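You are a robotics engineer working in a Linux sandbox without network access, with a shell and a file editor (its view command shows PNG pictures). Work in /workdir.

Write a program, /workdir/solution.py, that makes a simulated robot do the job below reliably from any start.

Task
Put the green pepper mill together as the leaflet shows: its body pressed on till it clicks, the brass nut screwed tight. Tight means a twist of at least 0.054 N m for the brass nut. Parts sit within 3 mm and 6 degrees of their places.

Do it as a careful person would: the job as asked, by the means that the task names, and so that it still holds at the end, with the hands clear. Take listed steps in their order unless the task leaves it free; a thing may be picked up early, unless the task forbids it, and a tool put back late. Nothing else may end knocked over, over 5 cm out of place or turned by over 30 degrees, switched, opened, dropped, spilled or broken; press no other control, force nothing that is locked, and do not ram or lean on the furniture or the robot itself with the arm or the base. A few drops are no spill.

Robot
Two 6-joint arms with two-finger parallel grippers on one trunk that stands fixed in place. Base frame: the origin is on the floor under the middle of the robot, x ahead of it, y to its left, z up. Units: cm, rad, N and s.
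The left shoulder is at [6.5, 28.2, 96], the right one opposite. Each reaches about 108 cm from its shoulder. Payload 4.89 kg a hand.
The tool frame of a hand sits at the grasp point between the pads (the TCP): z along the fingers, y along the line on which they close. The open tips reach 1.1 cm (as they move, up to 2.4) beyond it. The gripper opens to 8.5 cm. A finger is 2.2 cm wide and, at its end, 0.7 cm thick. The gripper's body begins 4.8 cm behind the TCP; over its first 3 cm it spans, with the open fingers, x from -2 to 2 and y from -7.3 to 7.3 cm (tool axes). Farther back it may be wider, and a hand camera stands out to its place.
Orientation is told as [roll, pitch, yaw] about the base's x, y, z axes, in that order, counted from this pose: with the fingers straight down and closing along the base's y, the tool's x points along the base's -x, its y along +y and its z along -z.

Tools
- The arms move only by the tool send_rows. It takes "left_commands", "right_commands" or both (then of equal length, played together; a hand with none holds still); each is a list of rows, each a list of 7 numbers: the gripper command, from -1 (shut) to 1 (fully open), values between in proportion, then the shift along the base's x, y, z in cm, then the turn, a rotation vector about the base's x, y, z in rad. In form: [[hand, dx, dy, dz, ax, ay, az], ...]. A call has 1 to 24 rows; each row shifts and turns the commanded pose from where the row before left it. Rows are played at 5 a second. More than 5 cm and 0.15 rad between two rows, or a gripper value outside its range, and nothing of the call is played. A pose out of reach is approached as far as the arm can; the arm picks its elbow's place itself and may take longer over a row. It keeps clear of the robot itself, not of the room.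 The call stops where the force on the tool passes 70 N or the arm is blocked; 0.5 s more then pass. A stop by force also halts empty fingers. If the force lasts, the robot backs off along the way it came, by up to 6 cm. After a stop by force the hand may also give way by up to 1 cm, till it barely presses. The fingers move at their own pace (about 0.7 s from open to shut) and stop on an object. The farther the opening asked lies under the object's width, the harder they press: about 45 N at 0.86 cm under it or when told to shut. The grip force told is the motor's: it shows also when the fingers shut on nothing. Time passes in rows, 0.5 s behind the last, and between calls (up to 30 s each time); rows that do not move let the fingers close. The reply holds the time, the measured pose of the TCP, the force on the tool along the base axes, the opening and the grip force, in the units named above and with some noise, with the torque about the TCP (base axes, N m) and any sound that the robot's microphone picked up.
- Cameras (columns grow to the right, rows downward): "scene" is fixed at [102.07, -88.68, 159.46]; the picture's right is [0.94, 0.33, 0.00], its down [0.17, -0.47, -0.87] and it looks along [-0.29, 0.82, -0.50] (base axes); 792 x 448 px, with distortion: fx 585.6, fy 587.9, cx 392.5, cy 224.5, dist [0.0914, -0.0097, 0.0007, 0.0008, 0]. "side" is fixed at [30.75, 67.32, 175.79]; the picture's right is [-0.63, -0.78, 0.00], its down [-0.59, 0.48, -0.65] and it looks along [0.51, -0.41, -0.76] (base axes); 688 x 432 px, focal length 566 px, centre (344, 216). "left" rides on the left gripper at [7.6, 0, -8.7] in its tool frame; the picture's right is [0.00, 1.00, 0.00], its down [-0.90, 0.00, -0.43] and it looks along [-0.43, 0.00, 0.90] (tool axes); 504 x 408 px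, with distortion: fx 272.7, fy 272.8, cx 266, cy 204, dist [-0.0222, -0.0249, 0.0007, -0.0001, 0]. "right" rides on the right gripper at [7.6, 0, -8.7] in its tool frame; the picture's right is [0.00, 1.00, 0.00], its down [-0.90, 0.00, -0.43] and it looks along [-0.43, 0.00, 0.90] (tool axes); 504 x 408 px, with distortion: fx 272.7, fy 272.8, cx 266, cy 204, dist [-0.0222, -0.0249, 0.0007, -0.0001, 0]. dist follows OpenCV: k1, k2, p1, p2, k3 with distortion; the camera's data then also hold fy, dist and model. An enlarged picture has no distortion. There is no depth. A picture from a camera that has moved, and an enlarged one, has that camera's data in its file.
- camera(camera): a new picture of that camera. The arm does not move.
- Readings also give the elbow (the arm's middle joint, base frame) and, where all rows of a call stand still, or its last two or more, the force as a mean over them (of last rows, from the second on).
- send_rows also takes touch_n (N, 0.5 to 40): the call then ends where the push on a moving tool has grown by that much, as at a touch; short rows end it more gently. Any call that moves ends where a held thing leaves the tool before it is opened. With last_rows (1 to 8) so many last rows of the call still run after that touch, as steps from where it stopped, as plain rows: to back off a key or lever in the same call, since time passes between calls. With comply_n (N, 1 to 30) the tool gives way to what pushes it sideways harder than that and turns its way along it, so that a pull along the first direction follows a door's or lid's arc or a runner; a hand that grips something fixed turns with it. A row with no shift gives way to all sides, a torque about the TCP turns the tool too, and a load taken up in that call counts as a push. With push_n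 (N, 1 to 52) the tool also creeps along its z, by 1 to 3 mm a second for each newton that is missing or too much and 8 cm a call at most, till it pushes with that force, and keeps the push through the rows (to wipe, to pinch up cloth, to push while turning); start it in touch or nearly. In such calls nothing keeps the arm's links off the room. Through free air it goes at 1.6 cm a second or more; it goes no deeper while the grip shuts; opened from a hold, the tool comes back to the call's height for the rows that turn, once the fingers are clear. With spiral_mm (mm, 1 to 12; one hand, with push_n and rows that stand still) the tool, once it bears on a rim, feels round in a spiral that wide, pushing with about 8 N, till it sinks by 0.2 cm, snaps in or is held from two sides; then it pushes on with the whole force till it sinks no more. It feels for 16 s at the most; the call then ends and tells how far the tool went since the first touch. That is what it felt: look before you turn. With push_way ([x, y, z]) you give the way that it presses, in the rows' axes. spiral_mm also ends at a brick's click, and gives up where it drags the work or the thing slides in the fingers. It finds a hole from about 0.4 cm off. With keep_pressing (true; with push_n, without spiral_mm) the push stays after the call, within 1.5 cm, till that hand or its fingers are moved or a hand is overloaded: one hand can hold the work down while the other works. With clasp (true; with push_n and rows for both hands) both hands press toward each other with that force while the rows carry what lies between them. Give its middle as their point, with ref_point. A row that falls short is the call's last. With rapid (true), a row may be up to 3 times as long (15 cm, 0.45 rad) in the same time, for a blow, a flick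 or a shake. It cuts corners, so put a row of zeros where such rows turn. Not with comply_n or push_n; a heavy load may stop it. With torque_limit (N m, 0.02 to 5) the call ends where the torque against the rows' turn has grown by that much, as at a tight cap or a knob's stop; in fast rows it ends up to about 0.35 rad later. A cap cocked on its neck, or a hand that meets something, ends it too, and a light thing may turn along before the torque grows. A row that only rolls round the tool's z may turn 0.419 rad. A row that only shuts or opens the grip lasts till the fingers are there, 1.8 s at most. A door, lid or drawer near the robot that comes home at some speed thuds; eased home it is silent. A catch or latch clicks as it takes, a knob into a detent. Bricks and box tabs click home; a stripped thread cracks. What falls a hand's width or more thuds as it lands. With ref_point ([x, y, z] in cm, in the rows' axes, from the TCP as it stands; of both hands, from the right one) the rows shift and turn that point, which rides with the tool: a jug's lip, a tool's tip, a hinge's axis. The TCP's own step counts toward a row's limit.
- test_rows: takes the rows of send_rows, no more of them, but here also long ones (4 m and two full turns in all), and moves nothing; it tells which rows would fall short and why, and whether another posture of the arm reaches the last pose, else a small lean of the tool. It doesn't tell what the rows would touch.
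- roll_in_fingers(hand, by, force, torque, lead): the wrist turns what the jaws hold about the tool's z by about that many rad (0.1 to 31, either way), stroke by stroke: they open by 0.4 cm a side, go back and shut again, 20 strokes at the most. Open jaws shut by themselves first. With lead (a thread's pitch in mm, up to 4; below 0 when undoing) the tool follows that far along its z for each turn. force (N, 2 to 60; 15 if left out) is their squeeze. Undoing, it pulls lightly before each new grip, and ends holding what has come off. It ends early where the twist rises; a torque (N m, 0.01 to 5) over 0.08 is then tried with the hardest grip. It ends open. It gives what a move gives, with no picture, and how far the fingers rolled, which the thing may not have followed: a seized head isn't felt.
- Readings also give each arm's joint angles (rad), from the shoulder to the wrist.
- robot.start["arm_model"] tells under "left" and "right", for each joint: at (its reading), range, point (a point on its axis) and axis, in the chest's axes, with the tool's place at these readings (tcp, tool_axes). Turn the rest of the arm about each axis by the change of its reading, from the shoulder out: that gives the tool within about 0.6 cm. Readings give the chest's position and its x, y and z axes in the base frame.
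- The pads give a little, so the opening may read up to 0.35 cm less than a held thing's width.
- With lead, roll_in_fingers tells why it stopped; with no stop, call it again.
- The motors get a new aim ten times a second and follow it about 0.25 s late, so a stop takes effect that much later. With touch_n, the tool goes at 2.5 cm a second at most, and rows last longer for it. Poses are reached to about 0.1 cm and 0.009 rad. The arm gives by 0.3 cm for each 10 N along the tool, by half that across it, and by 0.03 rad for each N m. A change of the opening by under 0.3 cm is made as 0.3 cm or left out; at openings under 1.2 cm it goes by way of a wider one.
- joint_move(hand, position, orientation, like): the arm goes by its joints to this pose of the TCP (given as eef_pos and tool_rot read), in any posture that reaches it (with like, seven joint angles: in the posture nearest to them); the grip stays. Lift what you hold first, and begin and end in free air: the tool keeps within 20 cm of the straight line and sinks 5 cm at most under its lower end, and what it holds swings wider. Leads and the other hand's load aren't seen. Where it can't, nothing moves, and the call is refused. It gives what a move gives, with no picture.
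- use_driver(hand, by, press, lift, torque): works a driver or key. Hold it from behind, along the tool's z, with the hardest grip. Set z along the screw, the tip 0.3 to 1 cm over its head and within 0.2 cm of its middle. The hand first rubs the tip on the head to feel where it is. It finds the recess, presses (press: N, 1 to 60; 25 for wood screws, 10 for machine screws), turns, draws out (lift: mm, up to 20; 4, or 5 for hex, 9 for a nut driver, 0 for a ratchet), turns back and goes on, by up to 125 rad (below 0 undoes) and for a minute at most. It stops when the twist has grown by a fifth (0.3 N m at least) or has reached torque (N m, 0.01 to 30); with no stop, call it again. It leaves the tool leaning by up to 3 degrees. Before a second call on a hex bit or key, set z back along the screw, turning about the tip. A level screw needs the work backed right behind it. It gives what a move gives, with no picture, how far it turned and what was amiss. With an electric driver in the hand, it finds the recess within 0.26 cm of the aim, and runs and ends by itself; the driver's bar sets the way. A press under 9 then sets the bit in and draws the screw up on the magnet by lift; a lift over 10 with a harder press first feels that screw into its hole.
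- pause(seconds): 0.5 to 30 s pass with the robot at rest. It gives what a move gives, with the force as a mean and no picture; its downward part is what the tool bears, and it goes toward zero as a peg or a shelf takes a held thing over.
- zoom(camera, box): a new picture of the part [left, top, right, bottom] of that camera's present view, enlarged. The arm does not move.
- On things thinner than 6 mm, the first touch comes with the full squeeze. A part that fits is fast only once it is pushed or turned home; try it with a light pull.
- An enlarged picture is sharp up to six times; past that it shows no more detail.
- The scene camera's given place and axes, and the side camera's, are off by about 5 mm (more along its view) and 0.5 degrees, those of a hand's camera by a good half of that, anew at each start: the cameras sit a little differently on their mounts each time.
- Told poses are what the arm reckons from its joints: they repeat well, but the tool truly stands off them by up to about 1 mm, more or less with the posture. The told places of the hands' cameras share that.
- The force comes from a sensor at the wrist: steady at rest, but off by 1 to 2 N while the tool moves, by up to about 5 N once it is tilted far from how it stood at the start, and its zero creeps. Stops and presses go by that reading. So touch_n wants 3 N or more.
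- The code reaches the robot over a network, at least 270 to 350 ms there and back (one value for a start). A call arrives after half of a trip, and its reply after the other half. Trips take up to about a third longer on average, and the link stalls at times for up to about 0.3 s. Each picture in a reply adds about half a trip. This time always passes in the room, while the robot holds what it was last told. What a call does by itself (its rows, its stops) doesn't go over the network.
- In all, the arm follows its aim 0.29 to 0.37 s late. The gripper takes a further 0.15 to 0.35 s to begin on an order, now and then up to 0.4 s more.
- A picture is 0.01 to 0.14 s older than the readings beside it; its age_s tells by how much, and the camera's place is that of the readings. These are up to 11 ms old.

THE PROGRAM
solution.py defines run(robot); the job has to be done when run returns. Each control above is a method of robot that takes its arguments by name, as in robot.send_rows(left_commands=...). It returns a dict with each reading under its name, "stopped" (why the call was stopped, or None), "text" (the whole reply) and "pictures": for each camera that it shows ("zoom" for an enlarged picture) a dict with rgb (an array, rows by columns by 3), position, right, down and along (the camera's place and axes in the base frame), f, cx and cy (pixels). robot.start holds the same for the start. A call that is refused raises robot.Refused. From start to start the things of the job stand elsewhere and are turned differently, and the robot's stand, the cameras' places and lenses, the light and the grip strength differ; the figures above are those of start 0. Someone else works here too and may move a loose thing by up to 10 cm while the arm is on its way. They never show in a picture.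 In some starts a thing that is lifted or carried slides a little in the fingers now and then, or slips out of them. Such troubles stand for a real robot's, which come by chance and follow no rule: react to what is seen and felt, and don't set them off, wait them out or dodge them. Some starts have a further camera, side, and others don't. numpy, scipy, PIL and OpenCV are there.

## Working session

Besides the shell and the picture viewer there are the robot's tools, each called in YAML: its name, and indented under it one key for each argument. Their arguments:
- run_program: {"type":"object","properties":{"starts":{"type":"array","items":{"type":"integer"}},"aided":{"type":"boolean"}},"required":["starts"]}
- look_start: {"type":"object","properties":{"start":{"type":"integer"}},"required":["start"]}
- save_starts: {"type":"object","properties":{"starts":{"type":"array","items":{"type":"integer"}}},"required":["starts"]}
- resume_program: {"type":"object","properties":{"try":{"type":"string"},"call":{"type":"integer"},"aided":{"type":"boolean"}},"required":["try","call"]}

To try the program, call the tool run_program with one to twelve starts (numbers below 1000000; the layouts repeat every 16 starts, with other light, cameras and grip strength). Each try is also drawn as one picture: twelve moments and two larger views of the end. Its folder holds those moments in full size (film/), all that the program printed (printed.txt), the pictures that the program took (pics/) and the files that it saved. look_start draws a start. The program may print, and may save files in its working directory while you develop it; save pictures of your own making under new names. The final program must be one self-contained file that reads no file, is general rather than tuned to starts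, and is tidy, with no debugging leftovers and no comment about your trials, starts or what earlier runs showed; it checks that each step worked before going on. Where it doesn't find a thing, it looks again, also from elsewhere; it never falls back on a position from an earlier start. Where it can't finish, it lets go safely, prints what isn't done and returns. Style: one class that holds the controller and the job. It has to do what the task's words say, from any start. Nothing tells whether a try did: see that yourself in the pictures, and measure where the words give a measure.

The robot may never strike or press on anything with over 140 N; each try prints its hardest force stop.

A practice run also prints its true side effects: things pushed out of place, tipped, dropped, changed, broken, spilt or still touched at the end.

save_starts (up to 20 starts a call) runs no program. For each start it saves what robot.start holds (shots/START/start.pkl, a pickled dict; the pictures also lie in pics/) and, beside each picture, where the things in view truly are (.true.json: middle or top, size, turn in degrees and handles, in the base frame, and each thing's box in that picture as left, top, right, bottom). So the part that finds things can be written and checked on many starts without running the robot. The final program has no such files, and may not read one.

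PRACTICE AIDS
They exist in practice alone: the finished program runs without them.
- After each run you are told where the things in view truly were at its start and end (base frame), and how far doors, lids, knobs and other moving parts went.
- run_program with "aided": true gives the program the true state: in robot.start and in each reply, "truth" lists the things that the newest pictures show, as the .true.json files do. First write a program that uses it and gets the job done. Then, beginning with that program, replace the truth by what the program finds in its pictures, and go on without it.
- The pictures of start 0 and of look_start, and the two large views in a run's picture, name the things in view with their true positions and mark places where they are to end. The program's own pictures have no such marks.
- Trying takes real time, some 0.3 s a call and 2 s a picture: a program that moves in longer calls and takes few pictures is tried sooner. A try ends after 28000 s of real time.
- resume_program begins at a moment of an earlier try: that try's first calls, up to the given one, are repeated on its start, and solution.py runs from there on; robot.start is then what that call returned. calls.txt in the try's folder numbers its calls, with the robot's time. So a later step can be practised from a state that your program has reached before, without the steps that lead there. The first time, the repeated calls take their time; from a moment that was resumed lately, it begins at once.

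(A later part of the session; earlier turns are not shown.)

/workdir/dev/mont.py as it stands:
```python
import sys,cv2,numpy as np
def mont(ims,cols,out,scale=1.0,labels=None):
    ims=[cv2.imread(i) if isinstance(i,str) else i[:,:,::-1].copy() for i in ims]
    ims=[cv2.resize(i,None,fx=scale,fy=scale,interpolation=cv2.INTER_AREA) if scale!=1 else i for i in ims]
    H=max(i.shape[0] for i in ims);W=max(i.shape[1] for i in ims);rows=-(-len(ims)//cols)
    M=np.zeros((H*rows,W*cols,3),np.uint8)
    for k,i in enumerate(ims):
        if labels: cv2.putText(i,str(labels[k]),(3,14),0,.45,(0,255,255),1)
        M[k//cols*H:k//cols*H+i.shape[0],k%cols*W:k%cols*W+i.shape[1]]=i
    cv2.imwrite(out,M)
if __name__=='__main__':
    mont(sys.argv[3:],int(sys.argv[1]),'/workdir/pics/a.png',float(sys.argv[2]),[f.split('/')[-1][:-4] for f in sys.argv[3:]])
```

```bash
cd /workdir && cat src/c_cam.py src/d_fit.py src/e_find.py
```

```text
# ------------------------------------------------------------------ pictures

def project(view, points):
    """Columns, rows and depths of points in a picture."""
    x, y, z = np.moveaxis((points - view["pose"][:3, 3]) @ view["pose"][:3, :3], -1, 0)
    depth = np.maximum(z, 1e-3)
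    return view["cx"] - 0.5 + view["f"] * x / depth, view["cy"] - 0.5 + view["f"] * y / depth, z


def rays(view, columns, rows):
    x, y = (columns + 0.5 - view["cx"]) / view["f"], (rows + 0.5 - view["cy"]) / view["f"]
    return np.stack([x, y, np.ones_like(x)], -1) @ view["pose"][:3, :3].T


def on_level(view, columns, rows, height):
    """Where the rays of these pixels meet a level plane."""
    eye, way = view["pose"][:3, 3], rays(view, columns, rows)
    return eye + way * ((height - eye[2]) / way[..., 2])[..., None]


def sample(image, columns, rows):
    """Bilinear values at a 2-d array of pixel places; zero outside the picture."""
    return cv2.remap(image, columns.astype(np.float32), rows.astype(np.float32), cv2.INTER_LINEAR)


def blur(image, sigma):
    return cv2.GaussianBlur(image, (0, 0), sigma)


def clear_of_hand(view):
    """1 where the picture shows the room, 0 where it shows the hand that bears the camera."""
    if "clear" not in view:
        clear = np.ones(view["rgb"].shape[:2], np.float32)
        corners = np.array(list(itertools.product((-1, 1), repeat=3)))
        for _, to_local, half in hand_solids(view["tool"], view["opening"]):
            columns, rows, depth = project(view, mapped(inverted(to_local), corners * half))
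            outline = np.clip(np.stack([columns, rows], -1)[depth > 0.3], -2e4, 2e4)
            cv2.fillConvexPoly(clear, cv2.convexHull(outline.astype(np.int32)), 0)
        view["clear"] = cv2.erode(clear, np.ones((9, 9)))
    return view["clear"]


def level_grid(xs, ys, height):
    return np.stack(np.meshgrid(xs, ys, [height], indexing="ij"), -1)[:, :, 0]


def from_above(view, image, grid):
    """An image of a view redrawn on a level grid, and where on the grid it is valid."""
    columns, rows, depth = project(view, grid)
    return sample(image, columns, rows), (sample(clear_of_hand(view), columns, rows) > 0.99) & (depth > 1)


def small_motion(values):
    """The pose for three shifts and a rotation vector."""
    pose = shift(*values[:3])
    pose[:3, :3] = Rotation.from_rotvec(values[3:6]).as_matrix()
    return pose


def grain_matches(views, height, search):
    """Pairs of pixels in two views that show the same speck of the counter."""
    step, half = 0.08, 20
    reach = int(search / step)
    grid = level_grid(np.arange(48, 100, step), np.arange(-36, 36, step), height)
    grains = []
    for view in views:
        grey, valid = from_above(view, np.log(view["rgb"].astype(np.float32).mean(2) + 15), grid)
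        grain = np.clip(blur(grey, 1.0) - blur(grey, 7.0), -0.12, 0.12)
        grains.append((grain, ndimage.minimum_filter(valid, 2 * (half + reach) + 1, mode="constant")))
    matches = []
    for (a, (first, first_valid)), (b, (second, second_valid)) in itertools.combinations(enumerate(grains), 2):
        found = []
        for i, j in np.argwhere((first_valid & second_valid)[::36, ::36]) * 36:
            wide = half + reach
            score = cv2.matchTemplate(second[i - wide:i + wide + 1, j - wide:j + wide + 1],
                                      first[i - half:i + half + 1, j - half:j + half + 1], cv2.TM_CCOEFF_NORMED)
            _, best, _, (v, u) = cv2.minMaxLoc(score)
            if best > 0.55 and 0 < u < 2 * reach and 0 < v < 2 * reach:
                offset = [k - reach + peak_offset(*line) for k, line in
                          ((u, score[u - 1:u + 2, v]), (v, score[u, v - 1:v + 2]))]
                found.append([grid[i, j], grid[i, j] + step * np.array([*offset, 0])])
        if len(found) >= 6:
            found = np.array(found)
            matches.append((a, b, project(views[a], found[:, 0])[:2], project(views[b], found[:, 1])[:2]))
    return matches


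def peak_offset(before, peak, after):
    return 0.5 * (before - after) / min(before - 2 * peak + after, -1e-9)


def calibrate(views, height):
    """The camera's error on its mount, the counter's height, and how many specks agree on them."""
    values = np.array([0, 0, 0, 0, 0, 0, height], float)
    spread = np.array([0.4, 0.4, 0.4, 0.008, 0.008, 0.008, 5.0])
    start = values.copy()

    def moved(values):
        return [dict(view, pose=view["told"] @ small_motion(values)) for view in views]

    def gaps(values):
        now = moved(values)
        return np.concatenate([(on_level(now[a], *first, values[6]) - on_level(now[b], *second, values[6]))[:, :2]
                               for a, b, first, second in matches])

    for search in (1.8, 0.5):
        matches = grain_matches(moved(values), values[6], search)
        if not matches:
            return np.eye(4), height, 0
        for scale in (0.3, 0.05):
            values = least_squares(lambda v: np.append(gaps(v), 0.03 * (v - start) / spread), values,
                                   loss="cauchy", f_scale=scale, x_scale=spread).x
    return small_motion(values), values[6], int(np.sum(length(gaps(values)) < 0.1))

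# ------------------------------------------------- fitting shapes to pictures

@functools.lru_cache(None)
def section(stack):
    """Filled half-section of stacked parts, 50 cells to the cm, a little shrunk."""
    image = np.zeros((1100, 200), np.uint8)
    for name, height in stack:
        outline = (np.array(PROFILE[name])[:, :2] + [0, height + 1]) * 50
        cv2.fillPoly(image, [np.round(outline).astype(np.int32)], 1)
    return cv2.erode(image, np.ones((5, 5))) > 0


def profile_edges(profile, eye):
    """Points and tangents of the rims and outlines that a turned shape shows to an eye."""
    corners = np.array(profile)
    start, run = corners[:, :2], np.roll(corners[:, :2], -1, 0) - corners[:, :2]
    normals = unit(run[:, ::-1] * [1, -1])
    away, bearing = np.hypot(eye[0], eye[1]), np.arctan2(eye[1], eye[0])
    points, tangents = [], []
    for k, (radius, height) in enumerate(start):
        angle = bearing + np.linspace(0, 2 * np.pi, int(12 + 22 * radius), endpoint=False)
        before, after = (n[0] * (away * np.cos(angle - bearing) - radius) + n[1] * (eye[2] - height) > 0
                         for n in normals[[k - 1, k]])
        angle = angle[(before | after if corners[k, 2] else before != after) & (radius > 0)]
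        points.append(np.stack([radius * np.cos(angle), radius * np.sin(angle), height + 0 * angle], -1))
        tangents.append(np.stack([-np.sin(angle), np.cos(angle), 0 * angle], -1))
        count = int(round(length(run[k]) / 0.22))
        if normals[k, 0] > 0.05 and count:
            radius, height = (start[k] + run[k] * (np.arange(count)[:, None] + 0.5) / count).T
            cosine = (radius[0] - normals[k, 1] * (eye[2] - height[0]) / normals[k, 0]) / max(away, 1e-6)
            for angle in bearing + np.arccos(cosine) * np.array([-1, 1]) if abs(cosine) < 1 else ():
                points.append(np.stack([radius * np.cos(angle), radius * np.sin(angle), height], -1))
                tangents.append(np.tile(unit(np.append(run[k, 0] * np.array([np.cos(angle), np.sin(angle)]),
                                                       run[k, 1])), (count, 1)))
    return np.concatenate(points), np.concatenate(tangents)


def sight_lines(points, eye, reach):
    steps = np.linspace(0.06, 1, 48) ** 2 * reach + 0.05
    return points[:, None] + unit(eye - points)[:, None] * steps[:, None]


def turned_shape(*stack):
    """The edge model of parts, given as (name, height), that stand on one axis."""
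    def edges(eye):
        pieces = [profile_edges(PROFILE[name], eye - height * UP) for name, height in stack]
        points = np.concatenate([piece[0] + height * UP for piece, (_, height) in zip(pieces, stack)])
        tangents = np.concatenate([piece[1] for piece in pieces])
        path, filled = sight_lines(points, eye, 9.0), section(stack)
        row = np.clip(np.round((path[..., 2] + 1) * 50), 0, filled.shape[0] - 1).astype(int)
        column = np.clip(np.round(length(path[..., :2]) * 50), 0, filled.shape[1] - 1).astype(int)
        seen = ~filled[row, column].any(1)
        return points[seen], tangents[seen]
    return edges


def wire_shape(lines):
    """The edge model of straight lines, each given by its two ends."""
    points, tangents = [], []
    for start, end in np.array(lines, float):
        count = max(4, int(length(end - start) / 0.15))
        points.append(start + (end - start) * (np.arange(count)[:, None] + 0.5) / count)
        tangents.append(np.tile(unit(end - start), (count, 1)))
    return lambda eye: (np.concatenate(points), np.concatenate(tangents))


def tones(view):
    """Brightness and two colour differences, on a logarithmic scale."""
    red, green, blue = np.moveaxis(np.log(view["rgb"].astype(np.float32) + 14), -1, 0)
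    return np.stack([(red + green + blue) / 3, 2.0 * (red - green), 1.3 * (green - blue)], -1)


def edge_peaks(view, points, tangents, reach):
    """For each model point the way across its edge, and offsets and strengths of picture edges that way."""
    if "slopes" not in view:
        smooth = blur(view.get("tones", tones(view)), 1.3)
        view["slopes"] = np.gradient(smooth, axis=1), np.gradient(smooth, axis=0)
    across = unit(np.cross(points - view["pose"][:3, 3], tangents))
    pixel = np.median(project(view, points)[2]) / view["f"]
    offsets = np.linspace(-reach, reach, 2 * int(np.clip(reach / pixel, 8, 160)) + 1)
    columns, rows, _ = project(view, points[:, None] + across[:, None] * offsets[:, None])
    way = unit(np.stack([columns[:, -1] - columns[:, 0], rows[:, -1] - rows[:, 0]]).T).T[:, :, None, None]
    right, down = (sample(slope, columns, rows) for slope in view["slopes"])
    contrast = length(right * way[0] + down * way[1]) - 0.8 * length(down * way[0] - right * way[1])
    before, here, after = contrast[:, :-2], contrast[:, 1:-1], contrast[:, 2:]
    peaks = np.where((here > before) & (here >= after) & (here > 0), here, 0)
    places = offsets[1:-1] + (offsets[1] - offsets[0]) * 0.5 * (after - before) / np.maximum(2 * here - before - after, 1e-9)
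    best = np.argsort(-peaks, 1)[:, :8]
    peaks, places = np.take_along_axis(peaks, best, 1), np.take_along_axis(places, best, 1)
    return across, np.where(peaks > 0, places, 9.0), peaks ** 2 / (peaks ** 2 + 0.022 ** 2)


def shown_edges(shape, pose, view, hiders):
    """The model's points and tangents that a picture can show."""
    eye = view["pose"][:3, 3]
    points, tangents = shape(mapped(inverted(pose), eye[None])[0])
    points, tangents = mapped(pose, points), tangents @ pose[:3, :3].T
    columns, rows, depth = project(view, points)
    height, width = view["rgb"].shape[:2]
    shown = (columns > 3) & (columns < width - 4) & (rows > 3) & (rows < height - 4) & (depth > 2)
    path = sight_lines(points, eye, 0.8 * np.median(length(points - eye)))
    for solid in [*hiders, *view.get("hiders", ())]:
        shown &= distance(path, solid).min(1) > 0
    return points[shown], tangents[shown]


def fit(shape, pose, views, spread, pivot=None, hiders=()):
    """Move a shape onto the edges in pictures.

    spread tells how far it is expected to shift along and to turn about the axes of pivot.
    Gives the pose and the share of the shape's edges that the pictures bear out.
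    """
    pivot = pose if pivot is None else pivot
    spread, found, support = np.array(spread, float), np.zeros(6), 0.0
    random = np.random.default_rng(0)

    def placed(values):
        return pivot @ small_motion(values * spread) @ inverted(pivot) @ pose

    for starts, width in ((240, 2.5), (24, 0.6), (1, 0.0)):
        gains, places, strengths = [], [], []
        for view in views:
            points, tangents = shown_edges(shape, placed(found), view, hiders)
            if len(points) < 12:
                continue
            across, arms = unit(np.cross(points - view["pose"][:3, 3], tangents)), points - pivot[:3, 3]
            gain = np.hstack([across @ pivot[:3, :3], np.cross(arms, across) @ pivot[:3, :3]]) * spread
            _, place, strength = edge_peaks(view, points, tangents, 0.15 + width * length(gain).max())
            gains.append(gain), places.append(place + (gain @ found)[:, None]), strengths.append(strength)
        if not gains:
            return pose, 0.0
        gain, place, strength = (np.concatenate(rows) for rows in (gains, places, strengths))
        if starts > 1:
            some = random.permutation(len(gain))[:160]
            gain, place, strength = gain[some], place[some], strength[some]
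        guesses = found + 0.5 * width * random.normal(size=(starts, 6)) * (np.arange(starts) > 0)[:, None]
        for tolerance in np.geomspace(0.04 + 0.05 * width, 0.03, 8):
            for keep in (False, True):
                misses = place - (guesses @ gain.T)[..., None]
                weights = strength * np.exp(-0.5 * (misses / tolerance) ** 2)
                shares = weights.max(-1).mean(-1)
                if keep:
                    order = np.argsort(0.5 * dot(guesses, guesses) - 60 * shares)[:max(1, 2 * len(guesses) // 3)]
                    guesses, support = guesses[order], float(shares[order[0]])
                    continue
                weights *= 60 / len(gain) / tolerance ** 2 / np.maximum(weights.sum(-1, keepdims=True), 1)
                normal = np.einsum("hn,ni,nj->hij", weights.sum(-1), gain, gain, optimize=True) + np.eye(6)
                guesses = np.linalg.solve(normal, (dot(weights, place) @ gain)[..., None])[..., 0]
        found = guesses[0]
    return placed(found), support

# ------------------------------------------------ finding things by colour

CELL = 0.25
MAP_X, MAP_Y = np.arange(42, 108, CELL), np.arange(-46, 46, CELL)


def likeness(view, colour):
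    if colour not in view:
        middle, spread = COLOUR[colour]
        offset = (blur(tones(view), 0.7) - view["counter tones"] - middle) / spread
        view[colour] = np.exp(-0.5 * dot(offset, offset)).astype(np.float32)
    return view[colour]


def colour_map(views, colour, height):
    """How much each cell of a level plane has this colour, over all views that show it."""
    total, count = 0.0, 0.0
    for view in views:
        values, valid = from_above(view, likeness(view, colour), level_grid(MAP_X, MAP_Y, height))
        total, count = total + values * valid, count + valid
    return (total / np.maximum(count, 1)).astype(np.float32)


def patch_scores(colours, half_length, half_width, yaw=0.0, hole=0.0):
    """How well a patch of the colour with round ends stands out at each cell."""
    x, y = np.mgrid[-36:37, -36:37] * CELL
    along, across = x * np.cos(yaw) + y * np.sin(yaw), y * np.cos(yaw) - x * np.sin(yaw)
    radius = np.hypot(np.maximum(abs(along) - half_length + half_width, 0), across)
    inside, around = (radius < half_width) & (radius >= hole), abs(radius - half_width - 1.1) < 0.5
    return cv2.filter2D(colours, -1, inside / inside.sum() - 0.9 * around / around.sum(), borderType=cv2.BORDER_CONSTANT)


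def best_cells(scores, count, least):
    """(score, x, y, layer) of the highest peaks in a stack of score maps."""
    top = scores.max(0)
    cells = np.argwhere((top == ndimage.maximum_filter(top, 21)) & (top > least))
    peaks = [(top[i, j], MAP_X[i], MAP_Y[j], int(scores[:, i, j].argmax())) for i, j in cells]
    return sorted(peaks, reverse=True)[:count]


def sightings(views, name, level):
    """Likely places of a thing, best first, as (score, x, y, yaw); yaw is None unless it lies."""
    colour = COLOUR_OF[name]
    if name == "body":
        yaws = np.radians(np.arange(0, 180, 12))
        lying = colour_map(views, colour, level + 2.8)
        standing = np.min([patch_scores(colour_map(views, colour, level + z), 2.2, 2.2) for z in (2, 5, 8)], 0)
        found = [(score, x, y, yaws[k]) for score, x, y, k in
                 best_cells(np.array([patch_scores(lying, 5.6, 2.4, yaw) for yaw in yaws]), 2, 0.1)]
        found += [(score, x, y, None) for score, x, y, _ in best_cells(standing[None], 2, 0.1)]
        return sorted(found, key=lambda sighting: -sighting[0])
    radius, height = {"rack": (3.0, 1.8), "shaft": (1.0, 1.0)}.get(name) or (RADIUS[name], 0.65 * HEIGHT[name])
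    scores = patch_scores(colour_map(views, colour, level + height), radius, radius, hole=1.0 * (name == "ring"))
    return [(score, x, y, None) for score, x, y, _ in best_cells(scores[None], 5, 0.08)]


def counter_edge(bare):
    """The x at which the counter begins, from the map of its colour."""
    across = np.percentile(bare[:, abs(MAP_Y) < 22], 65, axis=1)
    level = np.median(across[(MAP_X > 70) & (MAP_X < 90)])
    return float(MAP_X[np.argmax(ndimage.minimum_filter1d(across, 9, origin=-4) > 0.8 * level)])


def leaflet_pose(views, level):
    """The pose of the tent of card that stands on the counter, or None."""
    depth, half, height = LEAFLET

    def shell(grow, heights, inwards):
        return np.array([(across * (depth * (1 - z / height) + grow), end * (half - y), z) for z in heights
                         for across in (-1, -0.5, 0, 0.5, 1) for end in (-1, 1) for y in inwards
                         if abs(across) == 1 or y == inwards[0]])

    def card(poses, points):
        least = np.full((len(poses), len(points)), 2.0)
        for view in views:
            values, valid = from_above(view, likeness(view, "card"), mapped(poses, points))
            least = np.where(valid, np.minimum(least, values), least)
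        return np.where(least < 2, least - 0.3, 0).mean(1)

    best = np.array([78.0, 0.0, 0.0])
    for margin, spans, counts in ((1.5, (22, 60, 0), (23, 61, 1)), (0.6, (2.4, 2.4, 0.14), (13, 13, 11))):
        trials = best + list(itertools.product(*(np.linspace(-s, s, n) for s, n in zip(spans, counts))))
        poses = turn("z", trials[:, 2])
        poses[:, :3, 3] = trials * [1, 1, 0] + level * UP
        scores = (card(poses, shell(-margin, (0, 4, 9, 14, 19), (margin, 4, 9, 15)))
                  - card(poses, shell(margin, (0, 3, 8), (-margin, 3, 7, 12))))
        best = trials[scores.argmax()]
    print(round(scores.max(),2),end=' ')
    return poses[scores.argmax()] if scores.max() > 0.1 else None


@functools.lru_cache(None)
def rests(name):
    """The poses in which a part can rest, over the point under its middle; upright comes first."""
    outline = np.array([(s * r, z) for r, z, _ in PROFILE[name] for s in (-1, 1)], np.float32)
    hull = cv2.convexHull(outline)[:, 0].astype(float)
    middle, poses = np.array([0, HEIGHT[name] / 2]), {}
    for start, end in zip(hull, np.roll(hull, -1, 0)):
        way = unit(end - start)
        normal = np.array([way[1], -way[0]])
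        if normal[0] > -1e-6 and -0.3 < (middle - start) @ way < length(end - start) + 0.3:
            angle = np.arctan2(abs(normal[0]), -normal[1])
            poses[angle] = shift(z=(start - middle) @ normal) @ turn("y", angle) @ shift(z=-middle[1])
    return [poses[angle] for angle in sorted(poses)]
```

```bash
cd /workdir; cat dev/common.py dev/e10.py dev/t_det.py
```

```text
import pickle,sys,time,glob
sys.path.insert(0,'/workdir/dev')
from mont import mont
for f in sorted(glob.glob('/workdir/src/[a-e]_*.py')): exec(compile(open(f).read(),f,'exec'))
np.set_printoptions(precision=2,suppress=True,linewidth=170)
def asview(p,fix=np.eye(4)):
    v=dict(p); T=np.eye(4); T[:3,:]=np.stack([p['right'],p['down'],p['along'],p['position']],-1)
    T[:3,:3]=Rotation.from_matrix(T[:3,:3]).as_matrix()
    v['told']=T; v['pose']=T@fix
    if 'tool' not in v:
        v['hand']=h=p['cam']
        if h in SIDE: P,R,o=p['arm_'+h]; t=np.eye(4); t[:3,:3]=R; t[:3,3]=P; v['tool']=t; v['opening']=o
    if p.get('dist') is not None:
        K=np.array([[p['f'],0,p['cx']-.5],[0,p.get('fy',p['f']),p['cy']-.5],[0,0,1]]); K2=K.copy(); K2[1,1]=p['f']
        v['rgb']=cv2.undistort(p['rgb'],K,np.array(p['dist']),None,K2)
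    return v
def load(r): return [asview(p) for p in pickle.load(open(f'/workdir/runs/{r}/log.pkl','rb'))]
def overlay(v,shape,pose,hiders=(),scale=1,gamma=.75,col=(255,0,0)):
    im=(255*(v['rgb']/255.)**gamma).astype(np.uint8)
    if scale!=1: im=cv2.resize(im,None,fx=scale,fy=scale,interpolation=cv2.INTER_CUBIC)
    P,_=shown_edges(shape,pose,v,hiders); c,r,_=project(v,P)
    for a,b in zip(c,r): cv2.circle(im,(int(((a+.5)*scale-.5)*16),int(((b+.5)*scale-.5)*16)),20,col,-1,cv2.LINE_AA,4)
    return im
NAME={'mill foot':'foot','mill shaft':'shaft','grinding ring':'ring','mill spring':'spring','green mill body':'body','shaft guide':'guide','green mill top':'top','brass nut':'nut','shaft rack':'rack'}
def survey(s):
    cal=pickle.load(open('/workdir/dev/cal.pkl','rb')); l=load(f'016_start{s}')
    for v in l: v['pose']=v['told']@cal[s,v['hand'],'full'][0]
    return [v for v in l if v['tag'].startswith('full')],l[-1]['truth']
import pickle
class Dev:
    def __init__(s,robot):
        s.robot=robot; s.state=robot.start; s.grip={h:1. for h in SIDE}; s.log=[]; s.truth={}; s.note(robot.start)
    def note(s,r):
        if 'left_eef_pos' in r: s.state=r
        tr=r.get('truth')
        if tr:
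            for t in (tr['things'] if isinstance(tr,dict) else tr): s.truth[t['name']]=t
        return r
    def tool(s,h):
        T=shift(*s.state[h+'_eef_pos']); T[:3,:3]=Rotation.from_euler('xyz',s.state[h+'_tool_rot']).as_matrix(); return T@DOWNWARD
    def go(s,h,T):
        q0,q1=joints_for(SIDE[h],s.tool(h)),joints_for(SIDE[h],T)
        if joint_room(q1)<0: print('bad',h,joint_room(q1))
        for n in range(1,200):
            P=arm_at(SIDE[h],np.linspace(q0,q1,n+1))[0]
            d=np.diff(P[:,:3,3],axis=0); w=rotation_between(P[:-1],P[1:])
            if length(d).max()<4 and length(w).max()<.13: break
        rows=np.c_[np.full(n,s.grip[h]),d,w].tolist()
        for i in range(0,n,24):
            r=s.note(s.robot.send_rows(**{h+'_commands':rows[i:i+24]}))
            if r['stopped']: print(r['stopped']); break
        e=s.tool(h); 
        if length(e[:3,3]-T[:3,3])>.3: print('off',e[:3,3]-T[:3,3])
    def keep(s,p,h,tag):
        s.log.append(dict(p,hand=h,tag=tag,tool=s.tool(h),opening=s.state[h+'_opening'],truth=dict(s.truth))); return s.log[-1]
    def zoom(s,h,b,tag):
        return s.keep(s.note(s.robot.zoom(camera=h,box=[int(x) for x in b]))['pictures']['zoom'],h,tag)
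def run(robot):
    D=Dev(robot)
    try:
        for h in SIDE: D.go(h,shift(36,30*SIDE[h],122)@pointing(0,0))
        for h in ('right','left'):
            s=SIDE[h]
            for i,(x,y,t,az) in enumerate(((56,8,5,0),(66,14,15,-45),(62,8,-10,-115),(60,-2,15,40),(70,8,28,0))):
                D.go(h,shift(x,y*s,121.5)@pointing(t,az*s))
                if i==0: D.keep(D.note(robot.camera(camera=h))['pictures'][h],h,'native')
                p=D.zoom(h,[0,0,504,408],f'full{i}')
                D.zoom(h,[126,70,378,274],f'half{i}')
                if i==4:
                    for n,t in list(D.truth.items()):
                        if n in('leaflet','dish cloth') or t['centre'][1]*s<-3: continue
                        d=np.array(t['centre'])-p['position']; z=d@p['along']
                        u,v=p['cx']+p['f']*(d@p['right'])/z,p['cy']+p['f']*(d@p['down'])/z
                        a=max(34,(max(t['size'])/2+1.5)*p['f']/z); b=a*504/408
                        if 0<u<504 and 0<v<408: D.zoom(h,[max(0,u-b),max(0,v-a),min(504,u+b),min(408,v+a)],n)
            D.go(h,shift(36,30*s,122)@pointing(0,0))
            D.note(robot.send_rows(**{h+'_commands':[[-1,0,0,0,0,0,0]]}))
            D.zoom(h,[200,205,332,311],'shut')
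    finally: pickle.dump(D.log,open('log.pkl','wb'))
exec(open('dev/common.py').read())
for n in PROFILE: print(n,[round(lean(r)) for r in rests(n)],end='; ')
print()
ims=[]
for s in (16,17,18,19,20,21,25,31):
    V,tr=survey(s)
    for h in SIDE:
        o=[from_above(v,tones(v),level_grid(np.arange(66,90,.5),np.arange(-20,20,.5),90)) for v in V if v['hand']==h]
        ref=np.median(np.concatenate([a[b] for a,b in o]),0)
        for v in V:
            if v['hand']==h: v['counter tones']=ref
    t=time.time(); bare=colour_map(V,'counter',90); L=leaflet_pose(V,90); t1=time.time()-t
    print(s,'edge',counter_edge(bare),round(tr['dish cloth']['centre'][0]-14.7,1),'leaflet',L[:2,3]-tr['leaflet']['centre'][:2],round(np.degrees(heading(L))-tr['leaflet']['yaw']-90,1),round(t1,1))
    for W in (V,):
      o=[]
      for n,k in NAME.items():
        if k=='shaft': continue
        S=sightings(W,k,90); c=np.array(tr[n]['centre'][:2]); d=[length(c-x[1:3]) for x in S]
        i=int(np.argmin(d)) if d else -1
        o.append(f'{k} #{i} {S[i][0]:.2f} {d[i]:.1f}' if d and d[i]<3 else f'{k} MISS')
      print('   ',' | '.join(o),round(time.time()-t,1))
    ims.append((np.dstack([bare,bare,bare])*255).astype(np.uint8)[::-1,::-1])
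mont(ims,4,'pics/a.png')
```

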